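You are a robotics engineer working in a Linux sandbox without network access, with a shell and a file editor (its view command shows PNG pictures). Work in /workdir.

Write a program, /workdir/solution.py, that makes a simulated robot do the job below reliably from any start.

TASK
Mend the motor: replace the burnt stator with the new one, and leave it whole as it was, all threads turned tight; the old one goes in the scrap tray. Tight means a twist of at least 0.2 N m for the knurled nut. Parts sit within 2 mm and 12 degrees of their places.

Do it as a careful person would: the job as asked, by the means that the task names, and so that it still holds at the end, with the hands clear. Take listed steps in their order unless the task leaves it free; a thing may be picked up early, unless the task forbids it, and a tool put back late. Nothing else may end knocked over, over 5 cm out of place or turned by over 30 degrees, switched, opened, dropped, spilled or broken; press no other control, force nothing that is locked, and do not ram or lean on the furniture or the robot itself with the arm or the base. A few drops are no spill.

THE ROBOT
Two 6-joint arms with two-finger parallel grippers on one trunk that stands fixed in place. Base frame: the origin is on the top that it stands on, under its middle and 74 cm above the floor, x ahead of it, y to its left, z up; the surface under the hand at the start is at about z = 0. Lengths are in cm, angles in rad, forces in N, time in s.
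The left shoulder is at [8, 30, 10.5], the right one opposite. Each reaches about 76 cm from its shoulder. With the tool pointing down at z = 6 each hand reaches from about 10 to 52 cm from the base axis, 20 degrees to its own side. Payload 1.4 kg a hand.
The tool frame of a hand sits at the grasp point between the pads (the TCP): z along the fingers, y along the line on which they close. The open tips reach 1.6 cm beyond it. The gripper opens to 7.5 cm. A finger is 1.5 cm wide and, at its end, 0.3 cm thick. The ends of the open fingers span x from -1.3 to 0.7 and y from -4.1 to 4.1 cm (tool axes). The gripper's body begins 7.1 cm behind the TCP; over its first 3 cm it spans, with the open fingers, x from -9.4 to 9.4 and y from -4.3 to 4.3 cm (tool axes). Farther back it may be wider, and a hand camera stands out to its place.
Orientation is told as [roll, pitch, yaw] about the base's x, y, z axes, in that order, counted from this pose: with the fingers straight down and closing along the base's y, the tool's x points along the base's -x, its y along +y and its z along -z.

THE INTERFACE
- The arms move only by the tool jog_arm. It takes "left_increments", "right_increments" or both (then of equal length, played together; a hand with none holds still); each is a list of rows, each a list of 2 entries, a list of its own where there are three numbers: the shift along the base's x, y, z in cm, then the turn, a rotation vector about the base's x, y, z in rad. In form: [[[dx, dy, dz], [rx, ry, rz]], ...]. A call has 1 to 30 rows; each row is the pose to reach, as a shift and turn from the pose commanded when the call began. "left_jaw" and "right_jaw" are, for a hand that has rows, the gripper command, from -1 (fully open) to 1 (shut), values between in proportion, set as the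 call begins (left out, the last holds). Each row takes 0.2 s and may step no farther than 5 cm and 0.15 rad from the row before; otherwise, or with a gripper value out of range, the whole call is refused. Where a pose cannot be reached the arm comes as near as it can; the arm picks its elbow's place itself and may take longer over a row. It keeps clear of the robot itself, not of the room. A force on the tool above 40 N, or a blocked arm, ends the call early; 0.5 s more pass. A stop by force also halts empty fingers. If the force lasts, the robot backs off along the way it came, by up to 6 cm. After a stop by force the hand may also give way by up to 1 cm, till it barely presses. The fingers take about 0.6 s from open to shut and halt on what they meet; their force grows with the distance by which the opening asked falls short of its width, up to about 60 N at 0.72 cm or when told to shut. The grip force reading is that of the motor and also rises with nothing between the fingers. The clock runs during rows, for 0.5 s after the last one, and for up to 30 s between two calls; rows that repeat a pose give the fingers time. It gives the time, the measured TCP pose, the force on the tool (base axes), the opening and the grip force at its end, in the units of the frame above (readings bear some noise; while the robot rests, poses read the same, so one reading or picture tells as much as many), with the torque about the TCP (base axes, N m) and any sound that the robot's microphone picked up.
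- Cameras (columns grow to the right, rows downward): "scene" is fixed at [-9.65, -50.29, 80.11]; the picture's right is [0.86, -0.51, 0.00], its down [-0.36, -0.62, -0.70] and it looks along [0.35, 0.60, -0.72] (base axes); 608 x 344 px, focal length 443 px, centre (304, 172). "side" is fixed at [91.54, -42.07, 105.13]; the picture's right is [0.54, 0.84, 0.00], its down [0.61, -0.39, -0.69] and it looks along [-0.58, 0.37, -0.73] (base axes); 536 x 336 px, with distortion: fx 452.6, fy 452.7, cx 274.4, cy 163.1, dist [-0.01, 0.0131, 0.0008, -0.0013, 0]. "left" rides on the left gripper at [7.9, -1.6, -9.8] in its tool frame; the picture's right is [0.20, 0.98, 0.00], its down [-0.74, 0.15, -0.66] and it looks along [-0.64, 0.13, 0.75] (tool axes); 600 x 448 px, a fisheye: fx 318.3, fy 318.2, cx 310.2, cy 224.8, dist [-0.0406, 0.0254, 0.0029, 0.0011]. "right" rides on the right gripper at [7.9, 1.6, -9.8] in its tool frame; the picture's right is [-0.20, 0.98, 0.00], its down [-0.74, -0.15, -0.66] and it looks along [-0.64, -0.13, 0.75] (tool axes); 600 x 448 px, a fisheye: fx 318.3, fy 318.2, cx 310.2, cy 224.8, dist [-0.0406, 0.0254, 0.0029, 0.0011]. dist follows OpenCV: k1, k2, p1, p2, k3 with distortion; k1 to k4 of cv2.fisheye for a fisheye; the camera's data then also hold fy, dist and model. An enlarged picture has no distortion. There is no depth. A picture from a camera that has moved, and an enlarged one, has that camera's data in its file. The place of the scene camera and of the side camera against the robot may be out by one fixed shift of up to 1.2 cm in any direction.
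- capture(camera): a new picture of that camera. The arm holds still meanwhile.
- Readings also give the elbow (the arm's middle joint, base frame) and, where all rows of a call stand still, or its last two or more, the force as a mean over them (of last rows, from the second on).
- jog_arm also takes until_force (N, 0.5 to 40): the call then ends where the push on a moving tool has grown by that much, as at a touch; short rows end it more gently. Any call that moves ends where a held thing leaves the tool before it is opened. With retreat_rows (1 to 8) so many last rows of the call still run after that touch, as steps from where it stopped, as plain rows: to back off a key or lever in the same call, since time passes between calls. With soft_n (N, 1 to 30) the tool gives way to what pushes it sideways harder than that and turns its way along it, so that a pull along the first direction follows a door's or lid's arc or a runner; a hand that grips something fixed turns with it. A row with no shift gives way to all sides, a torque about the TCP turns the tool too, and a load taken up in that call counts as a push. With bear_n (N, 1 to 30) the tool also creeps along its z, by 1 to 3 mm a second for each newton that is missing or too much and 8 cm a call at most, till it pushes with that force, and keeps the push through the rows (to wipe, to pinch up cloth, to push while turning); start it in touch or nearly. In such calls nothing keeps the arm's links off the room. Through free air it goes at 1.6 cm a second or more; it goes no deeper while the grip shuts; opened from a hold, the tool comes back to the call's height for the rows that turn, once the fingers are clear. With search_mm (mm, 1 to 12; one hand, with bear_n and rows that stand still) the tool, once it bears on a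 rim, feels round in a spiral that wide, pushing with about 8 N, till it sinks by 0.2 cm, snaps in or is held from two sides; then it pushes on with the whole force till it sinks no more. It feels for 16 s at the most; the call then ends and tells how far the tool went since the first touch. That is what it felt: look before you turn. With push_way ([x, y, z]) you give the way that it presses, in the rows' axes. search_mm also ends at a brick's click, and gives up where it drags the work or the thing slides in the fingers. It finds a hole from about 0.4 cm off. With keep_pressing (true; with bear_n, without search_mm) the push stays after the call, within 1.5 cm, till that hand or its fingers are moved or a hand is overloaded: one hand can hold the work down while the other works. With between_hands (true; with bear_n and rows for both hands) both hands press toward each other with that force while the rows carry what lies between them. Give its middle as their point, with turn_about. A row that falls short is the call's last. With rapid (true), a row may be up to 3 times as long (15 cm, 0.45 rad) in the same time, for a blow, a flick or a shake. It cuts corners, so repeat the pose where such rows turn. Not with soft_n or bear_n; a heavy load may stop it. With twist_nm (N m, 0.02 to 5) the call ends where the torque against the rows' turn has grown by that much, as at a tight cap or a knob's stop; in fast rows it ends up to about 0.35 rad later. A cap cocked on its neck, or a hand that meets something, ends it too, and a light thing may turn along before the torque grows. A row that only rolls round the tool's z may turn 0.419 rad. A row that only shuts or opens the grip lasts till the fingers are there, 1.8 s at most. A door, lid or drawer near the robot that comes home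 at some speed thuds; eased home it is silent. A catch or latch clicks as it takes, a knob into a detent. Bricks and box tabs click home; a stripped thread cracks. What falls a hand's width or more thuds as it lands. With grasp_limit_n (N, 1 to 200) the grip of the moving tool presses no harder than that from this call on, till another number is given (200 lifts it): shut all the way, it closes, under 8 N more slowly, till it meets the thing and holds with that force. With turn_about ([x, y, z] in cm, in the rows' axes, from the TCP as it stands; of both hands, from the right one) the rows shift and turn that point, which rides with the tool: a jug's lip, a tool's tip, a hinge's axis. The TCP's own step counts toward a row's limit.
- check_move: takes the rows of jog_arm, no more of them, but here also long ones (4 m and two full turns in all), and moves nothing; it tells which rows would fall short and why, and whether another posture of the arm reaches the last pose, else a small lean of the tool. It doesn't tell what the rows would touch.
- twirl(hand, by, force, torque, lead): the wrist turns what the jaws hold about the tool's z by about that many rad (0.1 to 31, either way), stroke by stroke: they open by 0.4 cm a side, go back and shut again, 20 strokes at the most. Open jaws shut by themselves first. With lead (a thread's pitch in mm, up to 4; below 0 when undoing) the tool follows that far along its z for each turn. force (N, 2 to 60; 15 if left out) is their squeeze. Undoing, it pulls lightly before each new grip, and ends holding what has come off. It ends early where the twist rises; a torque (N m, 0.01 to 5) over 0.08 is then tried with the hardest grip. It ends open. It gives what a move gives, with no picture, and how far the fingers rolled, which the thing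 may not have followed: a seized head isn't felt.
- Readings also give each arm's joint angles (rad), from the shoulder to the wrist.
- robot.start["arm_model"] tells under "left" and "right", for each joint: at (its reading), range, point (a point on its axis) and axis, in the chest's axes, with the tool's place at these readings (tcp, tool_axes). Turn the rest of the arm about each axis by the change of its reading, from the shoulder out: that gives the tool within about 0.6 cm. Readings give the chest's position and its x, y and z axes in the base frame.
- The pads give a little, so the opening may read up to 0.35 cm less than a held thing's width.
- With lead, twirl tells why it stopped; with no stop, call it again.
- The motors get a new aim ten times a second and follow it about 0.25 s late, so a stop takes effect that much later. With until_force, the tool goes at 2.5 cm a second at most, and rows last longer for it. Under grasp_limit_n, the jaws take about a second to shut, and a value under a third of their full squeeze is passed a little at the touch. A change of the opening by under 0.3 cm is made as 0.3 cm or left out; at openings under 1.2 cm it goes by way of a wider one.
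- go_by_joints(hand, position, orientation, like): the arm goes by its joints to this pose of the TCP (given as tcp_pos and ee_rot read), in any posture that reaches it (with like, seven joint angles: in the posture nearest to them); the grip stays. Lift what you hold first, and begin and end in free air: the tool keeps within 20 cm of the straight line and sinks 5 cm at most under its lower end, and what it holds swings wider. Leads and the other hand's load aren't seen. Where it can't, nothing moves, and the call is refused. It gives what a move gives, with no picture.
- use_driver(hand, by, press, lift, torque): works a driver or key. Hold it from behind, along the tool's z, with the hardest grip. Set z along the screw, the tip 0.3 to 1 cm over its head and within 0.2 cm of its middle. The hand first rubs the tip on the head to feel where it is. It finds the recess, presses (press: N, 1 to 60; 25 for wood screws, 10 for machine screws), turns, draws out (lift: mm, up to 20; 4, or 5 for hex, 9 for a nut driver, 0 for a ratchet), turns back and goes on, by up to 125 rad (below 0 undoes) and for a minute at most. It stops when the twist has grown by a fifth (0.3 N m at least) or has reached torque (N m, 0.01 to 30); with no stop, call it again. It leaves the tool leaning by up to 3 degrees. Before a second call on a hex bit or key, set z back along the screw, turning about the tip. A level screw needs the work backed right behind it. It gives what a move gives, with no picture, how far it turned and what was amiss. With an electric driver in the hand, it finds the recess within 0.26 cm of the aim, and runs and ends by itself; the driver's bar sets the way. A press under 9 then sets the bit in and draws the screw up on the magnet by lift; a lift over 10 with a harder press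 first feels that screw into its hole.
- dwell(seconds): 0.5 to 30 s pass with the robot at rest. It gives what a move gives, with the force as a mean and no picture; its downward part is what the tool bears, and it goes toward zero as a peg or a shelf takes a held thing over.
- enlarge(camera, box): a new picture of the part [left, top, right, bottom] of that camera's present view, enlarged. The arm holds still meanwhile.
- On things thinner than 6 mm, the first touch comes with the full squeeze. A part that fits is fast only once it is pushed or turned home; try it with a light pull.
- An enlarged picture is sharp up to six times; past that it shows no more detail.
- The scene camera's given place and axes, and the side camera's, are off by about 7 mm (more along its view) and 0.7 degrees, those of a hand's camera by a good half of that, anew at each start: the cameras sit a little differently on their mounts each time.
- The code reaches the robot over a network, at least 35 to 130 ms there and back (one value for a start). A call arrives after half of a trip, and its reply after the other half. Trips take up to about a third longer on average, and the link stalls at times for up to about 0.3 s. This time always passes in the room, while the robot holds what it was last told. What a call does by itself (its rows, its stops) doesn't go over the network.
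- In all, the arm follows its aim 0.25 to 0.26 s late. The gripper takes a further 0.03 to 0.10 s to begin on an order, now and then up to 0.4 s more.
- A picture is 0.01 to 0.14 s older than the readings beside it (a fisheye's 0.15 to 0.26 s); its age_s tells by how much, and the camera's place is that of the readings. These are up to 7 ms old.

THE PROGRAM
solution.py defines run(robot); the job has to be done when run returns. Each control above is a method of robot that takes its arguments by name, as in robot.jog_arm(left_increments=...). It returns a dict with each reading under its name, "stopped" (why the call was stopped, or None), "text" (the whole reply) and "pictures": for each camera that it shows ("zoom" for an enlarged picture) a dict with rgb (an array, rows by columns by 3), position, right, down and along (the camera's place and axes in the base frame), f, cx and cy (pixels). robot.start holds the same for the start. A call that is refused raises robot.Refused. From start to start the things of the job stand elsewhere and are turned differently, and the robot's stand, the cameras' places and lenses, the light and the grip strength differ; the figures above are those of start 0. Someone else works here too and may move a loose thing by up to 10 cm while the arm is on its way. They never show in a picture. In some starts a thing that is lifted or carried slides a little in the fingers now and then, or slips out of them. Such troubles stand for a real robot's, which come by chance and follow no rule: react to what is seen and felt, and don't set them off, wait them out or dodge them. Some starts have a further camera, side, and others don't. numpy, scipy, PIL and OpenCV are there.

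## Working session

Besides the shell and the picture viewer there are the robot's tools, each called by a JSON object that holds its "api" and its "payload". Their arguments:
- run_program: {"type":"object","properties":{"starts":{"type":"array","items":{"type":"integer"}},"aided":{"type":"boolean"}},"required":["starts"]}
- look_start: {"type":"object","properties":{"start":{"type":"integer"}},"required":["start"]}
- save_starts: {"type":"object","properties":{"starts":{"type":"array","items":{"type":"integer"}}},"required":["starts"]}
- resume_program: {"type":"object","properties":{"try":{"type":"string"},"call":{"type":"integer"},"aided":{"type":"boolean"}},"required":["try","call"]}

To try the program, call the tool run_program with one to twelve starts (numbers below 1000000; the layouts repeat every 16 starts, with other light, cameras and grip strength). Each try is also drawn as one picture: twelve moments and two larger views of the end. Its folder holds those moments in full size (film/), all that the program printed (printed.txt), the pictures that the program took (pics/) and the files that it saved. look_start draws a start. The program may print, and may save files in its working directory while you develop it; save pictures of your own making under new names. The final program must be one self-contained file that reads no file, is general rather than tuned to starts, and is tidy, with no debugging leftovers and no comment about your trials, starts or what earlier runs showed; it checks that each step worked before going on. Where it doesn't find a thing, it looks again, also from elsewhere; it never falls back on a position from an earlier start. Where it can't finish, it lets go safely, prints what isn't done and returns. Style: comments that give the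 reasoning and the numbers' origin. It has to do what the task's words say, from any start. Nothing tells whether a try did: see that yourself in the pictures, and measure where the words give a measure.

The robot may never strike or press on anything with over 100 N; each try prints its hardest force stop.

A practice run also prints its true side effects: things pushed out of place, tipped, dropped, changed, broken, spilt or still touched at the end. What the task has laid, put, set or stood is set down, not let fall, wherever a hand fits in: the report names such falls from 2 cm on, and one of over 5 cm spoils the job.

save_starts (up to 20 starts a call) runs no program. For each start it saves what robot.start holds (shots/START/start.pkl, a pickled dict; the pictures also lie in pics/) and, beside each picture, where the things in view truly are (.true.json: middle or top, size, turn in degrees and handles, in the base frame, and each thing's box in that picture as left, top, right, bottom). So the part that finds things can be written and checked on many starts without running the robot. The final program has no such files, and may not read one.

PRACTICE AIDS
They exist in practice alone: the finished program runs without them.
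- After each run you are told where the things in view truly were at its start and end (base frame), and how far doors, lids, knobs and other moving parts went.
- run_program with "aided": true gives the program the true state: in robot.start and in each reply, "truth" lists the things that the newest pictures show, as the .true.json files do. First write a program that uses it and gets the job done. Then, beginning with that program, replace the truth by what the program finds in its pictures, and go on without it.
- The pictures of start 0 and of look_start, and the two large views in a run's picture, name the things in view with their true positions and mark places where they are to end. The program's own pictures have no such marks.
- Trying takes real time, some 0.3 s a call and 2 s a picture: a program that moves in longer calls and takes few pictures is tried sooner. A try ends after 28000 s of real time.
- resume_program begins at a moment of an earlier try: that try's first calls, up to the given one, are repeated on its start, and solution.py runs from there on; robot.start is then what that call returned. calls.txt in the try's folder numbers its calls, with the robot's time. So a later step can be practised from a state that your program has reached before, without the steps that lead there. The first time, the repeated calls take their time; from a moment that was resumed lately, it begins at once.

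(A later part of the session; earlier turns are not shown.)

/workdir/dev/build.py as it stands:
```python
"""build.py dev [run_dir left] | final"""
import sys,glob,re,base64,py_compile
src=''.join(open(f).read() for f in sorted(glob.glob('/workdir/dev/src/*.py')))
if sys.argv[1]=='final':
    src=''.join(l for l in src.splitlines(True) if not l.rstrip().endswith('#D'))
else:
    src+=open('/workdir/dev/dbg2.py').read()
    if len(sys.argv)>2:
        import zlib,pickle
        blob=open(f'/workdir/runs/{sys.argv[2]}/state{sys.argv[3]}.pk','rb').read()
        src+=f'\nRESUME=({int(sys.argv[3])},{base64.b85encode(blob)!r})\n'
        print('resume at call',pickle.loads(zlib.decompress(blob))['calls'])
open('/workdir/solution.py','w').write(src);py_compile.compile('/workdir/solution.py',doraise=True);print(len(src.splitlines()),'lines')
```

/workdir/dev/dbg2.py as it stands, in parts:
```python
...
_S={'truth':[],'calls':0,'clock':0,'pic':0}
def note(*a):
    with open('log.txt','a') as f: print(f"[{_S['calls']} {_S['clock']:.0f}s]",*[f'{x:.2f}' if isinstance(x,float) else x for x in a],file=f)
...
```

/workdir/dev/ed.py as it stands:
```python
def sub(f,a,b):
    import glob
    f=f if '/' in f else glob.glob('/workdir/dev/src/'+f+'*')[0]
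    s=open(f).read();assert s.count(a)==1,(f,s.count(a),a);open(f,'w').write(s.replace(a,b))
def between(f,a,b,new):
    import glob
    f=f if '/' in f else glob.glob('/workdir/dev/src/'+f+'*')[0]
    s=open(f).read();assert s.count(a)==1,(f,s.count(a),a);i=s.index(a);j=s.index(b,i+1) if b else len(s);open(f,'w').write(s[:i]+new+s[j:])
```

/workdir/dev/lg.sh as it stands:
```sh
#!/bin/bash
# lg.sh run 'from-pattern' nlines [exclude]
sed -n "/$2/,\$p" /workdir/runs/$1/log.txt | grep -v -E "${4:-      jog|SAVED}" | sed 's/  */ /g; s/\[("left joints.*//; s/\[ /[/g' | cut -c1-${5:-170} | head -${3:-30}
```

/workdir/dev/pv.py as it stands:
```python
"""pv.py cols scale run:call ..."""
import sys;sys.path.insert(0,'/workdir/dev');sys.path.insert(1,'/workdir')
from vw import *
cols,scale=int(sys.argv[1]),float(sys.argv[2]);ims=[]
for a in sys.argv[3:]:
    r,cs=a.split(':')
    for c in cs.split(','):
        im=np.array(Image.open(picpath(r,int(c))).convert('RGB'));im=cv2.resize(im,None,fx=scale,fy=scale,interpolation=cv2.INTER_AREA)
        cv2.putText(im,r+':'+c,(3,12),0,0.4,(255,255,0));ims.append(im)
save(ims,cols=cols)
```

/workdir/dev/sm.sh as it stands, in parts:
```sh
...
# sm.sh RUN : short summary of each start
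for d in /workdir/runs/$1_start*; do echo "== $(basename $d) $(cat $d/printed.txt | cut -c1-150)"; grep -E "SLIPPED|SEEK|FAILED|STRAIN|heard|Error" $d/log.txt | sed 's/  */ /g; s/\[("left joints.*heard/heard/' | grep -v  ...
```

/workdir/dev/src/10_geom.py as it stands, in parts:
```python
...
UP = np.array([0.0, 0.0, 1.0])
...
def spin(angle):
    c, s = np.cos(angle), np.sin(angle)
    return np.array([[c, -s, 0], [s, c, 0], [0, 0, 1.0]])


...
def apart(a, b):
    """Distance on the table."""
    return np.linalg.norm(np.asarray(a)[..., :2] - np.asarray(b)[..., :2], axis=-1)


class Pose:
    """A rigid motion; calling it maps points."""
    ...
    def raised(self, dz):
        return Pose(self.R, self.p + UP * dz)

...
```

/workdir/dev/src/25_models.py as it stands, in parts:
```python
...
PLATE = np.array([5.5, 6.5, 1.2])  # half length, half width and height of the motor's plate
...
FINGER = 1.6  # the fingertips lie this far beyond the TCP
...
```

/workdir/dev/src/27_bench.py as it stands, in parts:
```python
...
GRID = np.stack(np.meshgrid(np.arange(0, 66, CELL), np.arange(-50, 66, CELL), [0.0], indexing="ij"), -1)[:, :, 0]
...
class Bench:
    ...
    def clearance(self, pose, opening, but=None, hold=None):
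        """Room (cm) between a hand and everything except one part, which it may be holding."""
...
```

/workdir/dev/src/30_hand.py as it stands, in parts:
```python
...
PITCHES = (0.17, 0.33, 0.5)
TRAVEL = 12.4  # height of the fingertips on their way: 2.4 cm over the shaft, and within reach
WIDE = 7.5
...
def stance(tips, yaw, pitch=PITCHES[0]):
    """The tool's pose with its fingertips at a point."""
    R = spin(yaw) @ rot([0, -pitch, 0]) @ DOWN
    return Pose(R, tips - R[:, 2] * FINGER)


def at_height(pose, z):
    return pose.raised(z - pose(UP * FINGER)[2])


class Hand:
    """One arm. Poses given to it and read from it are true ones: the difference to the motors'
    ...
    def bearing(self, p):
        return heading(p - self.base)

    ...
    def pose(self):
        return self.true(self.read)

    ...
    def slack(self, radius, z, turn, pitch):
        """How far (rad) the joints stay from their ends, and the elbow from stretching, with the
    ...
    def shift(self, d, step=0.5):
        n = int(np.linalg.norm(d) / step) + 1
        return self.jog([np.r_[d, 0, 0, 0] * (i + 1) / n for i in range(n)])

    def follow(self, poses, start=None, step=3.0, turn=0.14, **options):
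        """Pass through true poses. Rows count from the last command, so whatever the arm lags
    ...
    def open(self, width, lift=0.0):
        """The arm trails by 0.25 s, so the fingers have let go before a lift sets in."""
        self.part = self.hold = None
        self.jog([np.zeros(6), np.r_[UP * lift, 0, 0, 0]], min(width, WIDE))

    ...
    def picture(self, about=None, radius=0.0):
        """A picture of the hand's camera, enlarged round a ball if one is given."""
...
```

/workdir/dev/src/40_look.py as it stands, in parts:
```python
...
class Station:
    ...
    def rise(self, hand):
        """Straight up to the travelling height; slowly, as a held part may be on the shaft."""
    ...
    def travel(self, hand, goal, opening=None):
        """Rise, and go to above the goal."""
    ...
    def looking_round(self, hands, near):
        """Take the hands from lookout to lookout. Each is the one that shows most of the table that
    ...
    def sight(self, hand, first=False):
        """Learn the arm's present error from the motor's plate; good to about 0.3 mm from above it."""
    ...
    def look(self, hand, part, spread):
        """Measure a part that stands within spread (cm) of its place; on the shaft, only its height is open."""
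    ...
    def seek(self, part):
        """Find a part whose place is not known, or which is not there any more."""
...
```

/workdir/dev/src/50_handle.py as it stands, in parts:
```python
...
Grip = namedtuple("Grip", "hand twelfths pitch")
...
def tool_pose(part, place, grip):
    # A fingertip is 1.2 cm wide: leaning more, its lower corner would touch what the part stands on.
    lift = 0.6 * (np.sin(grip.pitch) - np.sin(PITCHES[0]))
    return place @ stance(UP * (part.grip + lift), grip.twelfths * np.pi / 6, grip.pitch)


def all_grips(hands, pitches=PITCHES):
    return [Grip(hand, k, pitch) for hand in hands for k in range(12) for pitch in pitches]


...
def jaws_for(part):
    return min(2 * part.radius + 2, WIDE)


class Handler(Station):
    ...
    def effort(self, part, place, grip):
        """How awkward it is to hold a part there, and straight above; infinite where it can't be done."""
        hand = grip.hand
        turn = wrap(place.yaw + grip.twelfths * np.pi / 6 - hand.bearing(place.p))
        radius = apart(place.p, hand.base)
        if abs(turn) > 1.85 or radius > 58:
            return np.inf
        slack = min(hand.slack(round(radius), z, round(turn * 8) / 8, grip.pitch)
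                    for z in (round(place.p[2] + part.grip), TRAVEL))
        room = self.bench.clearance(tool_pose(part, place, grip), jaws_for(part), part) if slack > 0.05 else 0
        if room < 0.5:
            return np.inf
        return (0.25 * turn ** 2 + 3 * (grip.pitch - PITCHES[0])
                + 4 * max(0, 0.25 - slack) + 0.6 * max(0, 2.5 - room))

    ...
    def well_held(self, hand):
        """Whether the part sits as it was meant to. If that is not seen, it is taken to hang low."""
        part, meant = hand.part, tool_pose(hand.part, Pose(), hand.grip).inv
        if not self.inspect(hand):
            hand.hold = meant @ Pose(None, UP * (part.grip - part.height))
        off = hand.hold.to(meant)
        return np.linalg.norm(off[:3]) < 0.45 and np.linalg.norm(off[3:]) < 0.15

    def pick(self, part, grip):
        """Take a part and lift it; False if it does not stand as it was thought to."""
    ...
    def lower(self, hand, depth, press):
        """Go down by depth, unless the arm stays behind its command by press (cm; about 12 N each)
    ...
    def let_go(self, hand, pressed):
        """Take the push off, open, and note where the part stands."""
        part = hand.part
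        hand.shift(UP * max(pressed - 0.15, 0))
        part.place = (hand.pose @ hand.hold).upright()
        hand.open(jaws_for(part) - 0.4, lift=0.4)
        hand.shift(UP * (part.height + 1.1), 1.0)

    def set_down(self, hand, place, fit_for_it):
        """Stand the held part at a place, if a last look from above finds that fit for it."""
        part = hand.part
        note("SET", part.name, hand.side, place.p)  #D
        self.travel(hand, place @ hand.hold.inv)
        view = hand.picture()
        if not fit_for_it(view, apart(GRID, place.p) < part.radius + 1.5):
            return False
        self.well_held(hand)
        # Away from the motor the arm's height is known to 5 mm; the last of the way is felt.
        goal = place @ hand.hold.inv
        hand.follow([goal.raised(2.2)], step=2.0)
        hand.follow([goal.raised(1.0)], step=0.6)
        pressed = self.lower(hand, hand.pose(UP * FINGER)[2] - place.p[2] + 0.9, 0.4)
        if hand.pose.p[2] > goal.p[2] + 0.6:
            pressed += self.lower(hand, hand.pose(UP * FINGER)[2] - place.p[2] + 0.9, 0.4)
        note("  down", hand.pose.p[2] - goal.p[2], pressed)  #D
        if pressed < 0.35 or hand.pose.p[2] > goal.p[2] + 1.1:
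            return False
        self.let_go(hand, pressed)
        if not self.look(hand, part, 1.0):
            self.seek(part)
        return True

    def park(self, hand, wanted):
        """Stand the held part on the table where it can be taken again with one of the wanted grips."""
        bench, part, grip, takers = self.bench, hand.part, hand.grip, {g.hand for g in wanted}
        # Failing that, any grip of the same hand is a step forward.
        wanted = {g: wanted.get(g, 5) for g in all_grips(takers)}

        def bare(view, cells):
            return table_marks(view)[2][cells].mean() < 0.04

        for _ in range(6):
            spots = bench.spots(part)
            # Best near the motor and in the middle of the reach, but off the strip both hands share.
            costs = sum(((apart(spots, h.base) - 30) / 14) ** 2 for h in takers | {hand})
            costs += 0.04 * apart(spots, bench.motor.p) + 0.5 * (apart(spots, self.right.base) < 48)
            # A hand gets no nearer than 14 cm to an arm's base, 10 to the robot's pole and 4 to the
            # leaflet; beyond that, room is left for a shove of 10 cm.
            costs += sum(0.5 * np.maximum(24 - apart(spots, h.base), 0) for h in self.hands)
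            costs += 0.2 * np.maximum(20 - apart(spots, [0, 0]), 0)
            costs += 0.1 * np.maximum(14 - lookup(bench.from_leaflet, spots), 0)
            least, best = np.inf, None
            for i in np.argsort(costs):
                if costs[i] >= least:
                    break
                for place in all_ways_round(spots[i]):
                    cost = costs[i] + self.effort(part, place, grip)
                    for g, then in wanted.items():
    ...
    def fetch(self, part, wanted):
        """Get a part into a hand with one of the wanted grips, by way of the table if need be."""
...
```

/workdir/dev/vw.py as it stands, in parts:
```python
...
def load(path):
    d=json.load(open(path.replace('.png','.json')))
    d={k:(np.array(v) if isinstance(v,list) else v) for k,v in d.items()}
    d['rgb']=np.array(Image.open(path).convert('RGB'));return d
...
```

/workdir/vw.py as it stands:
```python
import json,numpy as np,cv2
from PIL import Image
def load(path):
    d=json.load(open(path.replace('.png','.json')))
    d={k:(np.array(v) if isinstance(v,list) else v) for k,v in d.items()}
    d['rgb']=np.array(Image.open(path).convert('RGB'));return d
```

View /workdir/pics/a.png

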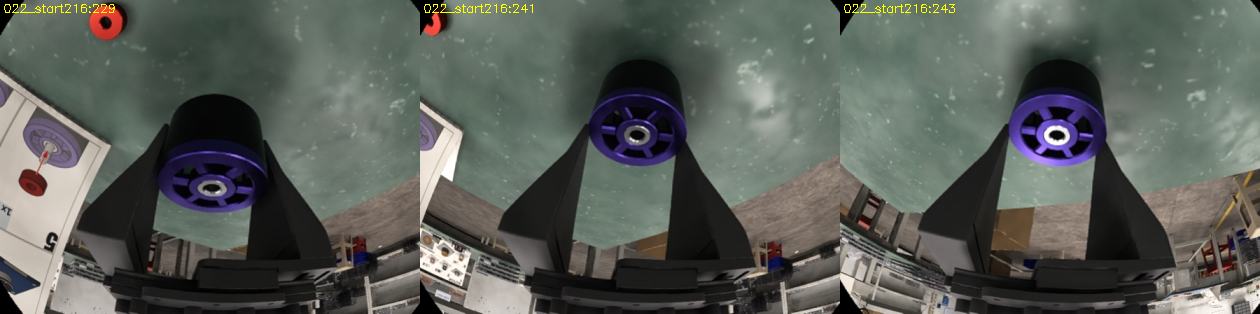

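```bash
cd /workdir/runs; for d in 01[2-9]_* 02*; do [ -f $d/log.txt ] && grep -B1 "SLIPPED" $d/log.txt | grep -v "^--" | sed 's/  */ /g; s/\[("left joints.*//; s/lag.* o / o /' | cut -c1-170 | sed "s/^/$d /"; done
```

```text
012_start5 [296 386s] jog l 13 [ 0. -0. 7.76] tips [35.88 17.86 8.5 ] yaw -30  o 0.75 stopped in row 8 (left hand): the held thing left the tool; the commanded pose is now the measu
012_start5 [296 386s] SLIPPED burnt stator slipped out of the fingers
012_start5 [388 496s] jog l 20 [ 0. -0. 11.9] tips [37.02 4.33 8.31] yaw -30  o 2.14 stopped in row 15 (left hand): the held thing left the tool; the commanded pose is now the measu
012_start5 [388 496s] SLIPPED new stator slipped out of the fingers
012_start9 [315 424s] jog r 9 [ 4.61 12.36 -2.98] tips [ 26.42 -21.5 15.33] yaw 23  o 1.51 stopped in row 1 (right hand): the held thing left the tool; the commanded pose is now the
012_start9 [315 424s] SLIPPED burnt stator slipped out of the fingers
013_start15 [304 412s] jog r 1 [-0.15 -0.22 -0.68] tips [ 26.2 -21.37 15.82] yaw 23  o 1.82 stopped in row 1 (right hand): the held thing left the tool; the commanded pose is now the
013_start15 [304 412s] SLIPPED burnt stator slipped out of the fingers
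016_start216 [209 318s] jog l 13 [-11.99 -4.37 -7.32] tips [14.1 4.03 5.8 ] yaw -90  o 0.38 stopped in row 13 (left hand): the held thing left the tool; the commanded pose is now the 
016_start216 [209 318s] SLIPPED bell slipped out of the fingers
016_start216 [359 493s] jog l 16 [11.25 16.98 8.33] tips [19.67 -4.16 7.1 ] yaw -93  o 1.54 stopped in row 6 (left hand): the held thing left the tool; the commanded pose is now the m
016_start216 [359 493s] SLIPPED new stator slipped out of the fingers
016_start216 [498 598s] jog l 8 [12.27 -0.8 7.47] tips [17.12 8.25 12.71] yaw -76  o 1.66 stopped in row 5 (left hand): the held thing left the tool; the commanded pose is now the mea
016_start216 [498 598s] SLIPPED bell slipped out of the fingers
021_start224 [521 589s] jog l 13 [12.82 7.03 7.31] tips [22.86 15.39 12.34] yaw -38  o 2.15 stopped in row 9 (left hand): the held thing left the tool; the commanded pose is now the m
021_start224 [521 589s] SLIPPED bell slipped out of the fingers
021_start224 [543 612s] jog l 10 [ 9.5 -0.52 7.32] tips [23.37 15.84 10.91] yaw -129  o 2.37 stopped in row 6 (left hand): the held thing left the tool; the commanded pose is now the 
021_start224 [543 612s] SLIPPED bell slipped out of the fingers
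021_start224 [719 740s] jog l 2 [0. 0. 0.55] tips [31.21 13.2 11.39] yaw -126  o 0.15 stopped in row 2 (left hand): the held thing left the tool; the commanded pose is now the measure
021_start224 [719 740s] SLIPPED nut slipped out of the fingers
022_start216 [205 317s] jog l 14 [ 0. -0. 8.27] tips [26.47 8.59 12.11] yaw -59  o 2.95 stopped in row 14 (left hand): the held thing left the tool; the commanded pose is now the meas
022_start216 [205 317s] SLIPPED bell slipped out of the fingers
022_start225 [291 403s] jog l 14 [-11.48 -15.73 -8.33] tips [24.01 0.91 5.28] yaw -53  o 2.11 stopped in row 11 (left hand): the held thing left the tool; the commanded pose is now th
022_start225 [291 403s] SLIPPED burnt stator slipped out of the fingers
022_start234 [307 434s] jog r 6 [0.07 0.02 3.45] tips [17.02 -7.31 4.06] yaw 60  o 0.00 stopped in row 1 (right hand): the held thing left the tool; the commanded pose is now the meas
022_start234 [307 434s] SLIPPED burnt stator slipped out of the fingers
022_start234 [435 545s] jog l 19 [ -0.25 -31.51 8.25] tips [31.26 26.26 6.51] yaw -4  o 0.00 stopped in row 10 (left hand): the held thing left the tool; the commanded pose is now the
022_start234 [435 545s] SLIPPED spacer slipped out of the fingers
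022_start234 [584 672s] jog l 26 [ -0.34 -43.44 8.22] tips [29.43 18.38 12.74] yaw -16  o 0.00 stopped in row 21 (left hand): the held thing left the tool; the commanded pose is now t
022_start234 [584 672s] SLIPPED collar slipped out of the fingers
```

```bash
cd /workdir/dev; ./lg.sh 022_start225 'STEP take off the burnt' 60 'SAVED' 170 | tail -42; ls ../runs/022_start225 ../runs/022_start225/pics | head -30
```

```text
[290 399s] SET burnt stator left [20. -2. 0.]
[291 403s] jog l 14 [-11.48 -15.73 -8.33] tips [24.01 0.91 5.28] yaw -53 lag [-0.03 -0.11 0.75] F [-0.6, 0.9, 0.2] T [0.01, 0.0, -0.02] o 2.11 stopped in row 11 (left han
[291 403s] SLIPPED burnt stator slipped out of the fingers
[292 404s] jog l 2 [0. 0. 0.] tips [24.05 0.93 5.29] yaw -53 lag [-0.07 -0.13 0.74] F [0.1, -0.4, 0.5] T [0.0, -0.01, 0.03] o 6.86 
[292 404s] SEEK burnt stator [23.99 0.93 4.88]
[293 406s] jog l 5 [0. -0. 7.11] tips [24.03 1.15 11.79] yaw -53 lag [-0.06 -0.33 1.34] F [-0.9, 1.2, -1.8] T [-0.02, 0.0, 0.0] o 6.86 
[294 407s] jog l 1 [0.01 -0.2 0.6 ] tips [24.13 0.86 12.53] yaw -53 lag [-0.13 -0.26 1.21] F [1.9, -2.0, -0.6] T [-0.01, 0.03, 0.0] o 6.86 
[296 407s] look burnt stator 0.16 [27.97 -0.75 0.01] [-120.14 0.7 ] | true [26.2, -0.2] z1.30 y-135.0 t90
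[297 407s] look burnt stator 0.20 [26.65 1.08 0.05] [-28.7 0.41] | true [26.2, -0.2] z1.30 y-135.0 t90
[298 407s] look burnt stator 0.23 [23.21 -9.99 0.32] [-57.54 1.01] | true [26.2, -0.2] z1.30 y-135.0 t90
[299 407s] look burnt stator 0.15 [35.6 -10.04 0.55] [74.41 0.22] | true [26.2, -0.2] z1.30 y-135.0 t90
[300 410s] jog l 5 [0.51 3.2 0.86] tips [24.69 3.55 13.64] yaw -54 lag [-0.18 0.25 0.95] F [1.6, -3.3, 2.1] T [0.0, -0.03, 0.02] o 7.49 
[302 410s] look burnt stator 0.23 [28.6 0.85 -0.11] [-42.34 0.84] | true [26.2, -0.2] z1.30 y-135.0 t90
[303 410s] look burnt stator 0.23 [26.94 1.69 -0.09] [-55.24 0.78] | true [26.2, -0.2] z1.30 y-135.0 t90
[304 410s] look burnt stator 0.20 [33.89 -9.44 0.2 ] [16.83 0.66] | true [26.2, -0.2] z1.30 y-135.0 t90
[305 410s] look burnt stator 0.20 [23.26 -9.88 0.33] [-50.17 0.73] | true [26.2, -0.2] z1.30 y-135.0 t90
[306 413s] jog l 7 [-5.74 8.5 1.79] tips [18.96 12.37 15.58] yaw -55 lag [-0.29 0.07 0.78] F [1.7, -1.1, 1.6] T [-0.01, -0.04, -0.04] o 7.49 
[308 413s] look burnt stator 0.33 [28.09 0.08 -0.2 ] [-7.47 0.3 ] | true [26.2, -0.2] z1.30 y-135.0 t90
[309 413s] look burnt stator 0.23 [27.1 -0.27 0.07] [-30.09 0.51] | true [26.2, -0.2] z1.30 y-135.0 t90
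[310 413s] look burnt stator 0.18 [34.1 -9.68 0.25] [-54.74 0.39] | true [26.2, -0.2] z1.30 y-135.0 t90
[311 413s] look burnt stator 0.08 [19.61 -1.1 -0.01] [-44.32 0.25] | true [26.2, -0.2] z1.30 y-135.0 t90
[312 417s] jog l 12 [-0.18 -0.33 -0.17] tips [18.61 12. 15.41] yaw 10 lag [-0.07 0.24 0.77] F [1.2, -1.7, 1.3] T [-0.05, -0.01, -0.01] o 7.49 
[314 417s] look burnt stator 0.28 [27.98 1.51 0.22] [48.53 0.59] | true [26.2, -0.2] z1.30 y-135.0 t90
[315 417s] look burnt stator 0.19 [33.85 -9.3 0.45] [-36.33 0.15] | true [26.2, -0.2] z1.30 y-135.0 t90
[316 417s] look burnt stator 0.02 [14.3 14.49 -0.02] [161.72 0.01] | true [26.2, -0.2] z1.30 y-135.0 t90
[317 417s] look burnt stator 0.31 [28.69 0.97 0.04] [55.64 1.44] | true [26.2, -0.2] z1.30 y-135.0 t90
[318 424s] jog l 25 [4.53 31.93 -0.02] tips [22.64 44.4 15.31] yaw 41 lag [0.12 0.05 0.86] F [-2.0, -2.5, -2.1] T [0.05, 0.01, 0.05] o 7.49 
[319 428s] jog r 16 [-1.77 29.8 0.19] tips [18.87 -12.27 15.63] yaw 55 lag [-0.01 0.05 0.08] F [0.8, -0.6, -0.3] T [0.04, 0.03, 0.03] o 7.49 
[321 428s] look burnt stator 0.19 [28.54 3.49 -0.1 ] [-30.74 0.75] | true [26.2, -0.2] z1.30 y-135.0 t90
[322 428s] look burnt stator 0.09 [24.31 -1.89 0.05] [-58.74 0.28] | true [26.2, -0.2] z1.30 y-135.0 t90
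[323 428s] look burnt stator 0.12 [34.48 18.38 1.27] [-90.41 0.84] | true [26.2, -0.2] z1.30 y-135.0 t90
[324 428s] look burnt stator 0.06 [13.86 10.13 0.02] [60.93 0.24] | true [26.2, -0.2] z1.30 y-135.0 t90
[325 431s] jog r 11 [15.56 -5.1 -2.28] tips [35.18 -17.7 13.46] yaw 23 lag [0.38 0.11 -0.01] F [-4.2, -1.0, -1.9] T [0.0, 0.0, -0.02] o 7.49 
[327 431s] look burnt stator 0.28 [27.05 2.38 -0.15] [108.3 0.92] | true [26.2, -0.2] z1.30 y-135.0 t90
[328 431s] look burnt stator 0.05 [26.06 -3.03 0.1 ] [-100.07 0.37] | true [26.2, -0.2] z1.30 y-135.0 t90
[329 431s] look burnt stator 0.11 [35.51 4.57 0.39] [24.06 1.7 ] | true [26.2, -0.2] z1.30 y-135.0 t90
[330 431s] look burnt stator 0.09 [61.26 -9.78 0. ] [63.19 0.91] | true [26.2, -0.2] z1.30 y-135.0 t90
[331 436s] jog r 17 [-15.17 5.49 1.94] tips [19.59 -11.88 15.37] yaw -10 lag [-0.24 -0.1 -0. ] F [2.0, 0.1, 0.9] T [0.05, -0.01, 0.04] o 7.49 
[332 437s] jog r 1 [-0.63 -0.2 0.03] tips [18.9 -12.14 15.38] yaw -10 lag [-0.23 -0.07 0.02] F [3.6, 2.5, 2.1] T [0.05, 0.0, 0.04] o 7.49 
[334 437s] look burnt stator 0.14 [28.66 2.09 -0.04] [124.44 0.22] | true [26.2, -0.2] z1.30 y-135.0 t90
[335 437s] look burnt stator 0.09 [24.69 -1.09 0.11] [136.32 0.36] | true [26.2, -0.2] z1.30 y-135.0 t90
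[336 437s] look burnt stator 0.02 [19.64 -0.24 0.01] [147.38 0.1 ] | true [26.2, -0.2] z1.30 y-135.0 t90
../runs/022_start225:
calls.txt
film
film.png
finds.pk
log.txt
pics
printed.txt
solution.py
state10.pk
state11.pk
state12.pk
state13.pk
state14.pk
state8.pk
state9.pk

../runs/022_start225/pics:
000_left.json
000_left.png
000_right.json
000_right.png
000_scene.json
000_scene.png
000_side.json
000_side.png
005_zoom.json
005_zoom.png
006_left.json
006_left.png
```

```bash
cd /workdir/dev; python3 pv.py 3 0.75 022_start225:295,296,301,307,308,313
```

```text
(no output)
```

View /workdir/pics/a.png

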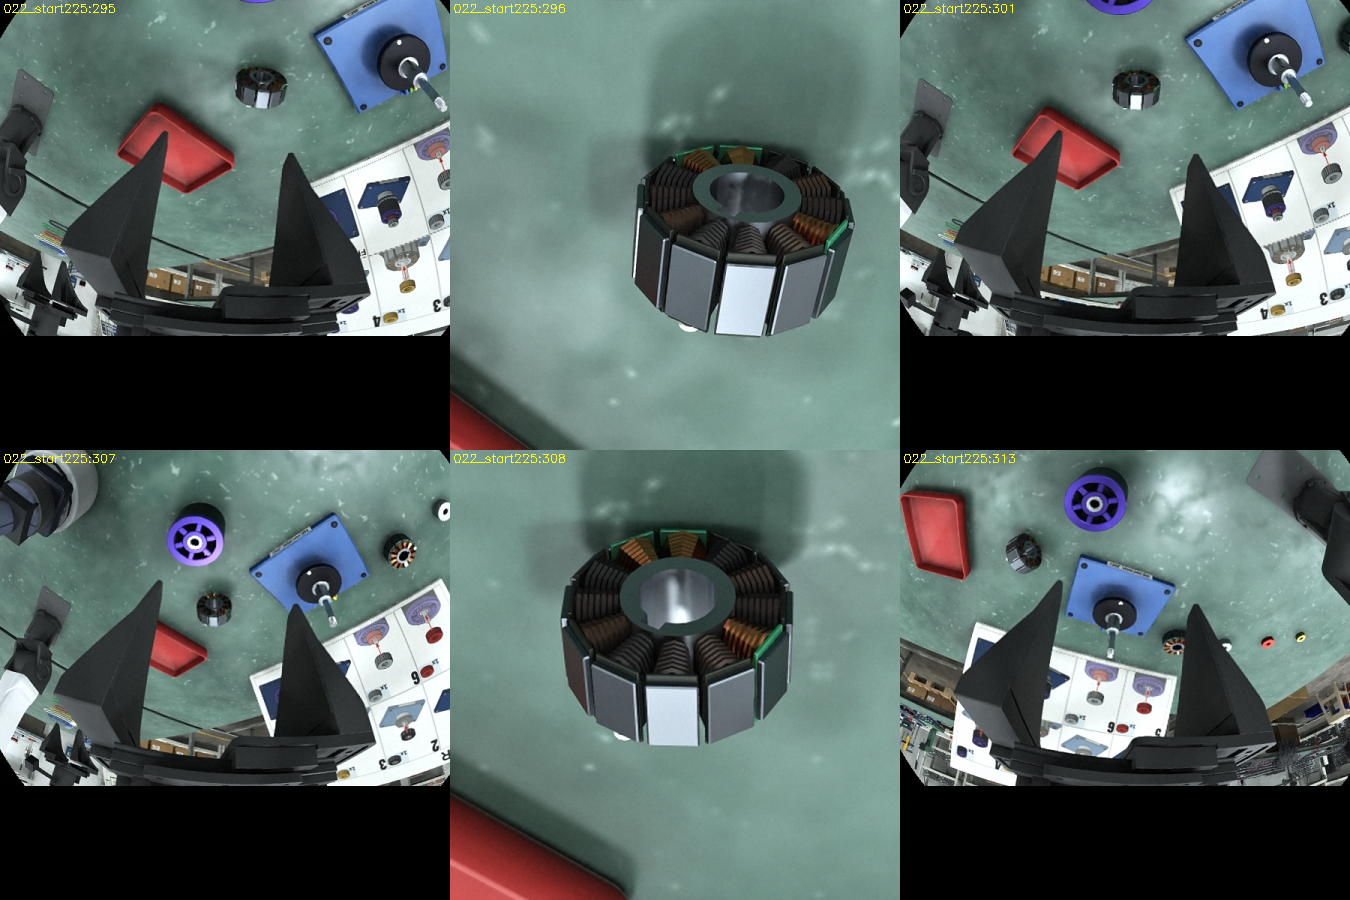

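```bash
cd /workdir/dev; cat ov.py ed.py; cat ../vw.py | head -50; python3 ov.py 2 450 022_start216:258,259
```

```text
"""ov.py cols size run:calls ...   (refit with R=1)"""
from lib import *
ims=[]
for a in sys.argv[3:]:
    r,cs=a.split(':');F=finds(r)
    for c in map(int,cs.split(',')):
        d=[d for d in F if d['call']==c][-1]
        if os.environ.get('R'): d['T'],d['agreement']=PARTS[d['name']].find(view_of(d),d['guesses'],*d['a'],**d['k'])
        ims.append(overlay(d,size=int(sys.argv[2])))
save(ims,cols=int(sys.argv[1]))
def sub(f,a,b):
    import glob
    f=f if '/' in f else glob.glob('/workdir/dev/src/'+f+'*')[0]
    s=open(f).read();assert s.count(a)==1,(f,s.count(a),a);open(f,'w').write(s.replace(a,b))
def between(f,a,b,new):
    import glob
    f=f if '/' in f else glob.glob('/workdir/dev/src/'+f+'*')[0]
    s=open(f).read();assert s.count(a)==1,(f,s.count(a),a);i=s.index(a);j=s.index(b,i+1) if b else len(s);open(f,'w').write(s[:i]+new+s[j:])
import json,numpy as np,cv2
from PIL import Image
def load(path):
    d=json.load(open(path.replace('.png','.json')))
    d={k:(np.array(v) if isinstance(v,list) else v) for k,v in d.items()}
    d['rgb']=np.array(Image.open(path).convert('RGB'));return d
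```

View /workdir/pics/a.png

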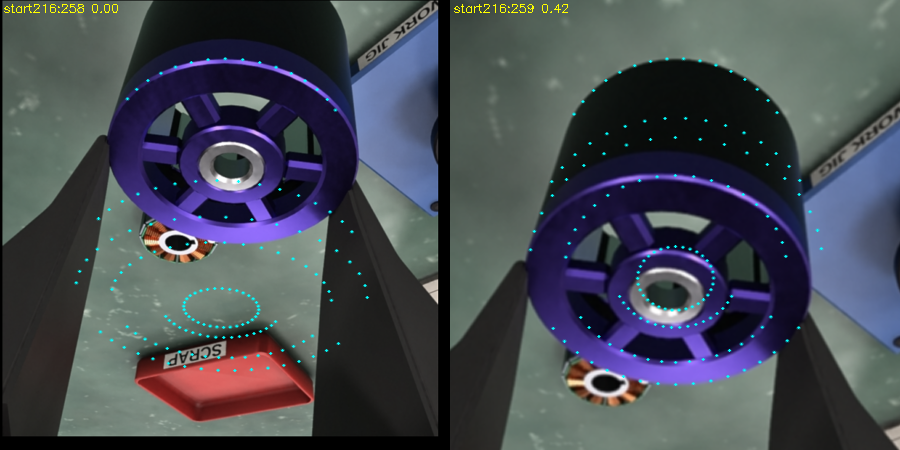

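```bash
cd /workdir/runs; for d in 021_* 022_* 016_*; do n=${d##*start}; echo "L$((n%16)) $d $(grep -m1 '] motor \[' $d/log.txt | sed 's/.*motor //; s/\].*/]/') tray $(grep '] tray' $d/log.txt | tail -1 | sed 's/.*tray [0-9.]* //; s/\].*/]/') new $(grep -m1 'PICK new' $d/log.txt | sed 's/.*) //') $(grep -E 'SET (nut|collar|bell|spacer|burnt stator) left' $d/log.txt | sed 's/.*SET //; s/ left//; s/ stator//' | head -5| tr '\n' ' ')"; done | sed 's/  */ /g; s/\. / /g; s/\[ /[/g; s/ 0\.\]/]/g; s/ 0 *\]/]/g' | sort -V | cut -c1-190
```

```text
L0 016_start208 [31.23 13.14] tray [20.4 -16.6] new nut [34 26] 
L0 021_start208 [31.16 13.06] tray [19.8 -17.2] new [37.79 -2.07 -0.16] nut [30 26] collar [30 34] bell [18 6] spacer [32 42] burnt [16 -4] 
L0 021_start224 [31.09 13.09] tray [19.8 -17.2] new [37.6 -1.97 -0.11] nut [30 26] collar [30 34] bell [18 6] spacer [32 42] burnt [16 -4] 
L0 022_start224 [31.24 13.29] tray [20.2 -17.2] new [37.86 -1.85 -0.17] nut [30 26] collar [30 34] bell [32 44] spacer [20 2] burnt [28] 
L1 016_start209 [31.37 13.69] tray [28.4 -14.4] new [35.79 25.23 0.05] nut [32 34] collar [28 26] bell [18 8] spacer [30 42] burnt [22 50] 
L1 021_start225 [31.54 13.77] tray [28.8 -14.8] new [35.76 25.04 -0.07] nut [34 34] collar [18 6] bell [30 42] spacer [24 2] burnt [16 -2] 
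L1 022_start209 [31.5 13.85] tray [28.8 -14.6] new [35.81 25.16 -0.09] nut [34 34] collar [30 42] bell [18 8] spacer [24 2] burnt [18 -4] 
L1 022_start225 [31.41 13.97] tray [28.6 -14.6] new nut [34 34] collar [30 42] bell [18 8] spacer [26 48] burnt [20 -2] 
L2 016_start210 [36.47 18.56] tray [36.8 -16.4] new [38.59 6.13 -0.09] nut [34 32] collar [24 16] bell [30 40] spacer [24 8] burnt [16 2] 
L2 021_start226 [36.22 18.07] tray [35.8 -15.6] new [38.13 5.79 0.12] nut [34 32] collar [32 40] bell [24 10] spacer [28 46] burnt [20] 
L3 016_start211 [35.98 17.7] tray [28.4 -18.2] new [44.99 28.55 -0.09] nut [34 32] collar [32 40] bell [24 16] spacer [40 36] burnt [18 2] 
L3 021_start227 [36.24 17.95] tray [29 -18.4] new [45.15 28.43 0.1 ] nut [36 32] collar [34 40] bell [24 8] spacer [30 46] burnt [18] 
L4 016_start212 [31.1 12.73] tray [21.6 -10.6] new [38.29 -5.67 -0.19] nut [34 26] collar [34 34] bell [18 6] spacer [30 40] burnt [30] 
L4 021_start228 [31.07 12.79] tray [21.8 -10.8] new [38.3 -5.48 -0.12] nut [30 26] collar [32 34] bell [18 6] spacer [34 42] burnt [30] 
L5 016_start213 [36.07 17.81] tray [38 -10.6] new [37.6 4.71 -0.12] nut [34 32] collar [24 16] bell [30 40] spacer [28 30] burnt [18] 
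L5 021_start229 [35.96 17.63] tray [37.6 -10.4] new [37.49 4.61 -0.07] nut [32 32] collar [32 40] bell [24 10] spacer [28 46] burnt [20] 
L6 016_start214 [35.93 17.63] tray [40.4 -8.4] new [45.67 12.49 0.21] nut [34 32] collar [32 40] bell [24 16] spacer [42 30] burnt [18 2] 
L6 022_start230 [35.88 17.63] tray [40.4 -8.4] new [45.56 12.29 0.02] nut [36 32] collar [34 40] bell [24 6] spacer [30 46] burnt [20 -4] 
L7 016_start215 [35.9 7.64] tray [38 -26.2] new [27.97 -3.86 -0.12] nut [34 22] collar [26 18] bell [34 32] spacer [22 8] burnt [18] 
L7 022_start231 [36.03 7.81] tray [38.2 -26.2] new [28.17 -3.74 -0.12] nut [32 22] collar [22 6] bell [30 32] bell [24 14] spacer [36 28] 
L8 016_start216 [26.42 8.4] tray [38.2 -23.4] new [21.72 -8.97 -0.19] nut [32 22] collar [32 30] bell [14 4] spacer [14] burnt [12 -8] 
L8 022_start216 [26.48 8.51] tray [38.2 -23.6] new nut [30 22] collar [30 30] bell [30 40] bell [26 48] bell [20 54] 
L8 022_start232 [26.63 8.51] tray [38.6 -23.8] new [22.03 -8.92 -0.18] nut [30 22] collar [30 30] bell [30 40] spacer [28 50] burnt [14 2] 
L9 016_start217 [30.99 12.9] tray [30.4 -9.2] new [20.73 5.99 -0.01] nut [34 26] collar [34 34] bell [30 42] spacer [28 28] burnt [14] 
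L9 021_start217 [31.01 13.04] tray [30.4 -9] new [20.72 6.15 -0.07] nut [32 26] collar [32 34] bell [32 44] spacer [38 30] burnt [14] 
L9 022_start233 [31.2 13.07] tray [31.2 -9.2] new [21.04 5.88 -0.09] nut [32 26] collar [32 34] bell [32 44] spacer [38 30] burnt [18 -4] 
L10 016_start218 [25.87 12.29] tray [30.8 -23.8] new [23.06 -1.88 -0.08] nut [28 26] collar [28 34] bell [12 8] spacer [14] burnt [16 -8] 
L10 022_start234 [25.88 12.22] tray [31 -24] new [23.12 -1.95 -0.08] nut [22 50] collar [26 56] bell [14 54] spacer [26 44] burnt [16 -8] 
L11 016_start219 [36.43 18.71] tray [43.6 -17] new [24.33 9.98 -0.32] nut [34 32] collar [32 40] bell [28 48] spacer [16 6] burnt [22] 
L11 022_start235 [36.46 18.73] tray [43.6 -17] new [24.44 10.05 -0.32] nut [34 32] collar [32 40] bell [28 48] spacer [20 2] burnt [28] 
L12 021_start220 [38.04 14.94] tray [21.4 -14.2] new [32.68 3.52 -0.1 ] nut [34 30] collar [42 30] bell [38 38] spacer [30 24] burnt [22 2] 
L12 022_start236 [38.15 15.12] tray [22 -14] new [32.94 3.69 -0.17] nut [34 30] collar [42 30] bell [38 38] spacer [30 24] burnt [22 2] 
L13 021_start221 [35.9 22.24] tray [23 -7.8] new [36.67 8.02 -0.09] nut [32 36] collar [32 44] bell [26 8] spacer [28 50] burnt [14 4] 
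L13 022_start237 [35.99 22.37] tray [23.4 -7.8] new nut [32 36] collar [32 44] bell [26 8] spacer [28 50] burnt [14 4] 
L14 021_start222 [30.87 7.44] tray [18.2 -12.2] new [37.53 -9.2 -0.13] nut [30 22] collar [18 4] bell [30 32] spacer [12] burnt [10 8] 
L15 021_start223 [35.94 17.26] tray [37.6 -18] new [24.83 21.19 -0.05] nut [34 30] collar [34 38] bell [24 10] spacer [30 44] burnt [20] 
```

```bash
cd /workdir/runs; for d in 014_* 016_* 021_* 022_*; do awk -v d=$d '/SLIPPED/{s=NR} /SEEK/{ if(NR-s>3 && substr($1,2)+0>40) {print d, $0; w=1} } /PICK/{if(w){print "      ->", $0; w=0}}' $d/log.txt; done | sed 's/  */ /g; s/\[ /[/g' | paste - - | cut -c1-170
```

```text
014_start6 [332 452s] SEEK new stator [45.25 11.63 0.11]	 -> [336 455s] PICK new stator left (0, 0.5) [46.26 4.28 0.15]
016_start208 [172 270s] SEEK collar [31.19 13.28 8.29]	016_start217 [419 504s] SEEK spacer [27.91 28.19 -0.03]
016_start218 [173 276s] SEEK collar [25.88 12.32 8.27]	 -> [181 280s] PICK collar left (5, 0.17) [25.89 12.35 8.36]
016_start218 [412 510s] SEEK spacer [14.25 0.2 0.33]	 -> [416 513s] PICK spacer left (5, 0.17) [21.76 -4.06 0.41]
021_start208 [162 260s] SEEK collar [31.28 13.45 8.32]	 -> [169 264s] PICK collar left (5, 0.17) [31.13 13.02 8.34]
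021_start217 [729 854s] SEEK burnt stator [30.41 -9.37 0.47]	021_start221 [294 408s] SEEK burnt stator [14.03 3.76 0.66]
 -> [296 408s] PICK burnt stator right (11, 0.17) [15.66 6.06 0.25]	021_start221 [303 414s] SEEK burnt stator [15.68 6. 0.26]
 -> [306 416s] PICK burnt stator right (11, 0.33) [12.21 14.45 0.26]	021_start222 [530 580s] SEEK bell [30.07 32.44 -0.17]
 -> [534 583s] PICK bell left (4, 0.17) [28.13 27.11 -0.19]	021_start223 [175 273s] SEEK collar [36.08 17.61 8.29]
 -> [181 277s] PICK collar left (5, 0.17) [35.94 17.26 8.34]	021_start228 [474 575s] SEEK spacer [34.02 42.55 -0.05]
 -> [478 578s] PICK spacer left (5, 0.17) [41.1 39.39 -0.02]	022_start230 [561 669s] SEEK collar [34.32 40.38 0.07]
 -> [564 671s] PICK collar left (5, 0.17) [40.58 37.57 -0.08]	022_start232 [302 420s] SEEK burnt stator [13.19 2.28 0.22]
 -> [306 423s] PICK burnt stator right (10, 0.17) [17.49 -1.6 0.1 ]	022_start233 [553 619s] SEEK bell [31.77 44.37 -0.02]
 -> [560 626s] PICK bell left (5, 0.17) [24.41 39.74 -0.19]	022_start237 [305 425s] SEEK burnt stator [13.89 4.17 0.6 ]
 -> [307 425s] PICK burnt stator right (11, 0.17) [15.37 6.27 0.31]	022_start237 [314 432s] SEEK burnt stator [15.56 6.15 0.27]
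```

```bash
cd /workdir/dev; cat > k2.py <<'E'
from lib import *
class R: pass
r=R();r.start=pickle.load(open('/workdir/shots/0/start.pkl','rb'))
h=Hand(r,'left')
print(np.round(h.limits,2))
for pitch in(-0.6,-0.5,-0.35,0.5,0.6):
    print('pitch',pitch,' cols: turn -1.75..1.75; #: z2&12.4 ok, o: z2&z8, .: z2 only')
    for rad in range(16,56,4):
        s=''
        for t in np.arange(-1.75,1.76,0.25):
            a,b,c=(h.slack(rad,z,t,pitch)>0.05 for z in(2,8,12.4))
            s+='#' if a and c else 'o' if a and b else '.' if a else ' '
        print('  ',rad,'|'+s+'|')
E
python3 k2.py
```

```text
[[-2.58  3.02]
 [-1.54  2.06]
 [ 0.03  3.05]
 [-1.54  1.54]
 [ 0.03  3.11]
 [-2.06  2.06]]
pitch -0.6  cols: turn -1.75..1.75; #: z2&12.4 ok, o: z2&z8, .: z2 only
   16 |oooo.......oooo|
   20 |#oo.........oo#|
   24 |#oo...   ...oo#|
   28 |#oo.       .oo#|
   32 |#o..       ..o#|
   36 |#o.         .o#|
   40 |#.           .#|
   44 |o.           .o|
   48 |o             o|
   52 |               |
pitch -0.5  cols: turn -1.75..1.75; #: z2&12.4 ok, o: z2&z8, .: z2 only
   16 |ooooo.....ooooo|
   20 |#ooo.......ooo#|
   24 |##oo.......oo##|
   28 |##o...   ...o##|
   32 |#oo.       .oo#|
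   36 |#o.         .o#|
   40 |#o.         .o#|
   44 |o.           .o|
   48 |o             o|
   52 |               |
pitch -0.35  cols: turn -1.75..1.75; #: z2&12.4 ok, o: z2&z8, .: z2 only
   16 |#ooooooooooooo#|
   20 |##ooooooooooo##|
   24 |##oooo...oooo##|
   28 |##oo.......oo##|
   32 |##o.........o##|
   36 |#oo..     ..oo#|
   40 |#o.         .o#|
   44 |o.           .o|
   48 |.             .|
   52 |               |
pitch 0.5  cols: turn -1.75..1.75; #: z2&12.4 ok, o: z2&z8, .: z2 only
   16 | o###########o |
   20 | o###########o |
   24 |o#############o|
   28 |o#############o|
   32 |o#############o|
   36 |o#############o|
   40 |.o###########o.|
   44 |.o###########o.|
   48 | .o#########o. |
   52 |  .oo#####oo.  |
pitch 0.6  cols: turn -1.75..1.75; #: z2&12.4 ok, o: z2&z8, .: z2 only
   16 | oo#########oo |
   20 | o###########o |
   24 | ############# |
   28 | ############# |
   32 | ############# |
   36 |.o###########o.|
   40 |.o###########o.|
   44 | o###########o |
   48 | .o#########o. |
   52 |  .o#######o.  |
```

```bash
cd /workdir/dev; cat > e1.py <<'E'
from ed import *
between('50','    def set_down(self','    def park(self','''    def over(self, hand, place):
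        """The tool's pose, as its grip has it, with the held part's lowest point on a place."""
        R = tool_pose(hand.part, place, hand.grip).R
        body = (Pose(R) @ hand.hold)(hand.part.body())
        return Pose(R, place.p - np.r_[body[:, :2].mean(0), body[:, 2].min()])

    def set_down(self, hand, place, fit_for_it):
        """Stand the held part at a place, if a last look from above finds that fit for it."""
        part = hand.part
        note("SET", part.name, hand.side, place.p)  #D
        self.travel(hand, self.over(hand, place))
        self.well_held(hand)
        if not fit_for_it(hand.picture(), apart(GRID, place.p) < part.radius + 1.5):
            return False
        # Away from the motor the arm's height is known to 5 mm; the last of the way is felt.
        goal = self.over(hand, place)
        hand.follow([goal.raised(2.2)], step=2.0)
        hand.follow([goal.raised(1.0)], step=0.6)
        pressed = self.lower(hand, hand.pose(UP * FINGER)[2] - place.p[2] + 0.9, 0.4)
        # An early touch is friction, or else the part has slid down in the fingers.
        if hand.pose.p[2] > goal.p[2] + 0.6:
            pressed += self.lower(hand, hand.pose(UP * FINGER)[2] - place.p[2] + 0.9, 0.4)
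        note("  down", hand.pose.p[2] - goal.p[2], pressed)  #D
        if pressed < 0.35:
            return False
        self.let_go(hand, pressed)
        if not self.look(hand, part, 1.0):
            self.seek(part)
        return True

''')
sub('50','0.5 * (apart(spots, self.right.base) < 48)','1.5 * (apart(spots, self.right.base) < 48)')
sub('50','costs += 0.2 * np.maximum(20 - apart(spots, [0, 0]), 0)','costs += 0.3 * np.maximum(20 - apart(spots, [0, 0]), 0)')
sub('50','''        for _ in range(6):
            spots =''','''        for _ in range(10):
            spots =''')
sub('50','3 * (grip.pitch - PITCHES[0])','3 * abs(grip.pitch - PITCHES[0])')
sub('50','0.6 * (np.sin(grip.pitch) - np.sin(PITCHES[0]))','0.6 * (abs(np.sin(grip.pitch)) - np.sin(PITCHES[0]))')
E
python3 e1.py
cat > exp_lay.py <<'E'

def shots(job,part,tag):
    hand=job.left;name=part.name
    job.rise(hand);hand.picture()
    def true():
        for t in _S['truth']:
            if name in t['name'] and 'centre' in t: return t
    t=true();mt=next((t for t in _S['truth'] if 'motor' in t['name'] and 'centre' in t),None)
    note('LAID',tag,name,t)
    if not t: return None
    c=np.array(t['centre'],float)+job.off
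    def take(kind):
        v=hand.picture();n=_S['calls'];z=hand.picture(c,1.4*part.radius+1.5)
        with open('shots.pk','ab') as f: _pk.dump(dict(tag=tag,name=name,kind=kind,call=n,pose=(v.pose.R,v.pose.p),c=c,truth=true(),opening=hand.opening,mount=(hand.mount.R,hand.mount.p),
            motor=(job.bench.motor.R,job.bench.motor.p),tray=(job.bench.tray.R,job.bench.tray.p),others=[(p.name,p.place.p) for p in job.bench.parts if p.place and p is not part]),f)
    r=apart(c,hand.base);b=hand.bearing(c)
    for turn,pitch in (0,0.17),(1.2,0.33),(-1.2,0.6),(0.5,0.6):
        if hand.slack(round(r),TRAVEL,turn,pitch)>0.05 and job.bench.clearance(at_height(stance(c,b+turn,pitch),TRAVEL),WIDE)>1.5:
            job.travel(hand,stance(c,b+turn,pitch),WIDE);take('over')
    for i,_ in zip(range(2),job.looking_round([hand],c)): take('lookout')
    return c
def lay(job,part):
    hand=job.left
    wanted={Grip(hand,k,-0.6):0 for k in range(12)}
    for _ in range(4):
        e={g:job.effort(part,part.place,g)+wanted.get(g,5) for g in all_grips([hand])+list(wanted)}
        g=min(e,key=e.get)
        if e[g]==np.inf: return False
        if not job.pick(part,g): continue
        if g in wanted: break
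        old=all_grips;globals()['all_grips']=lambda hands,p=None: list(wanted)
        try: job.park(hand,wanted)
        finally: globals()['all_grips']=old
    else: return False
    tips=hand.pose(UP*FINGER);b=hand.bearing(tips);yaw=b+_rng.uniform(-1.2,1.2)
    hand.follow([stance(tips,hand.pose.yaw,0.2),stance(tips,yaw,0.2),stance(tips,yaw,0.8)])
    goal=stance(tips,yaw,0.8);low=(goal@hand.hold)(part.body())[:,2].min()
    goal=goal.raised(-min(low-0.3,tips[2]-2.2));hand.follow([goal],step=1)
    hand.open(WIDE);hand.shift(UP*3,1);hand.follow([stance(hand.pose(UP*FINGER),yaw,0.3)]);part.place=None
    return True
def lean(job,part):
    hand=job.fetch(part,{g:0 for g in all_grips([job.left],PITCHES[:1])});m=job.bench.motor
    for _ in range(200):
        d=_rng.uniform(0.3,0.75)*part.radius;s=_rng.uniform(-4,4)
        p=m([[-PLATE[0]-d,s,1.3],[s,PLATE[1]+d,1.3],[s,-PLATE[1]-d,1.3]][_rng.integers(3)])
        place=Pose(spin(_rng.uniform(0,7)),p)
        if job.effort(part,place,hand.grip)<2 and all(apart(p,o.place.p)>o.radius+part.radius+1.5 for o in job.bench.parts if o.place): break
    job.travel(hand,job.over(hand,place));hand.follow([job.over(hand,place)],step=1);hand.open(jaws_for(part));hand.shift(UP*4,1);part.place=None
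    return True
_rng=np.random.default_rng()
_old_steps=dev_steps
def dev_steps(job,steps):
    steps=_old_steps(job,steps)
    def exp():
        global _rng
        _rng=np.random.default_rng(int(job.bench.motor.p[0]*1000))
        job.travel(job.left,stance(job.bench.motor.p,job.left.bearing(job.bench.motor.p)),WIDE);job.sight(job.left)
        note([ (t['name'],t.get('centre')) for t in _S['truth']])
        t=next(t for t in _S['truth'] if 'centre' in t and ('motor' in t['name'] or 'jig' in t['name']))
        job.off=(job.bench.motor.p-np.array(t['centre']))*[1,1,0]
        parts=list(job.bench.parts);leaning=_rng.choice([2,4,5]),_rng.choice([0,1,3])
        for i,part in enumerate(parts):
            try:
                how=lean if i in leaning else lay
                if how(job,part):
                    c=shots(job,part,how.__name__)
                    if c is not None: part.place=Pose(None,c*[1,1,0])
            except Trouble as t:
                note('EXP trouble',t)
                if job.left.part: job.left.open(WIDE)
    return [s for s in steps if not s[0].startswith(('put','screw','see that'))]+[('exp',exp)]
E
python3 - <<'E'
import re
s=open('/workdir/dev/build.py').read()
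if 'EXP' not in s:
    s=s.replace("    if len(sys.argv)>2:","    import os\n    if os.environ.get('EXP'): src+=open('/workdir/dev/'+os.environ['EXP']+'.py').read()\n    if len(sys.argv)>2:")
    open('/workdir/dev/build.py','w').write(s)
E
EXP=exp_lay python3 build.py dev; python3 -c "
import json;d=json.load(open('/workdir/shots/0/pics/000_scene.true.json'));print(json.dumps(d)[:1500])"
```

```text
1792 lines
{"time_s": 0.0, "things": [{"name": "new stator", "centre": [37.6, -2.0, 1.1], "size": [4.5, 4.5, 2.2], "yaw": -40.0, "tilt": 0, "foot_top_z": [0.0, 2.2], "box": [362, 200, 383, 220]}, {"name": "brass spacer", "centre": [31.0, 13.0, 7.0], "size": [2.0, 2.0, 1.0], "yaw": -90.0, "tilt": 0, "foot_top_z": [6.5, 7.5]}, {"name": "purple rotor bell", "centre": [31.0, 13.0, 6.1], "size": [5.7, 5.7, 4.3], "yaw": -90.0, "tilt": 0, "foot_top_z": [4.0, 8.3], "box": [303, 151, 328, 180]}, {"name": "red collar", "centre": [31.0, 13.0, 8.7], "size": [2.5, 2.5, 0.9], "yaw": -90.0, "tilt": 0, "foot_top_z": [8.3, 9.2]}, {"name": "knurled nut", "centre": [31.0, 13.0, 9.8], "size": [2.7, 2.7, 1.3], "yaw": -90.0, "tilt": 0, "foot_top_z": [9.2, 10.5], "box": [310, 148, 322, 160]}, {"name": "burnt stator", "centre": [31.0, 13.0, 5.4], "size": [4.5, 4.5, 2.2], "yaw": -90.0, "tilt": 0, "foot_top_z": [4.3, 6.5]}, {"name": "mend scrap", "top": [20.3, -16.9, 0.4], "size": [12.4, 10.4], "yaw": -101.0}, {"name": "leaflet", "centre": [54.0, 15.5, 13.3], "size": [42.0, 19.3, 26.5], "yaw": -86.0, "tilt": 0, "foot_top_z": [0.0, 26.5], "box": [309, 20, 487, 205]}, {"name": "scrap tray", "centre": [20.3, -16.9, 1.1], "size": [13.0, 11.0, 2.2], "yaw": -101.0, "tilt": 0, "foot_top_z": [0.0, 2.2], "box": [312, 258, 372, 329]}]}
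```

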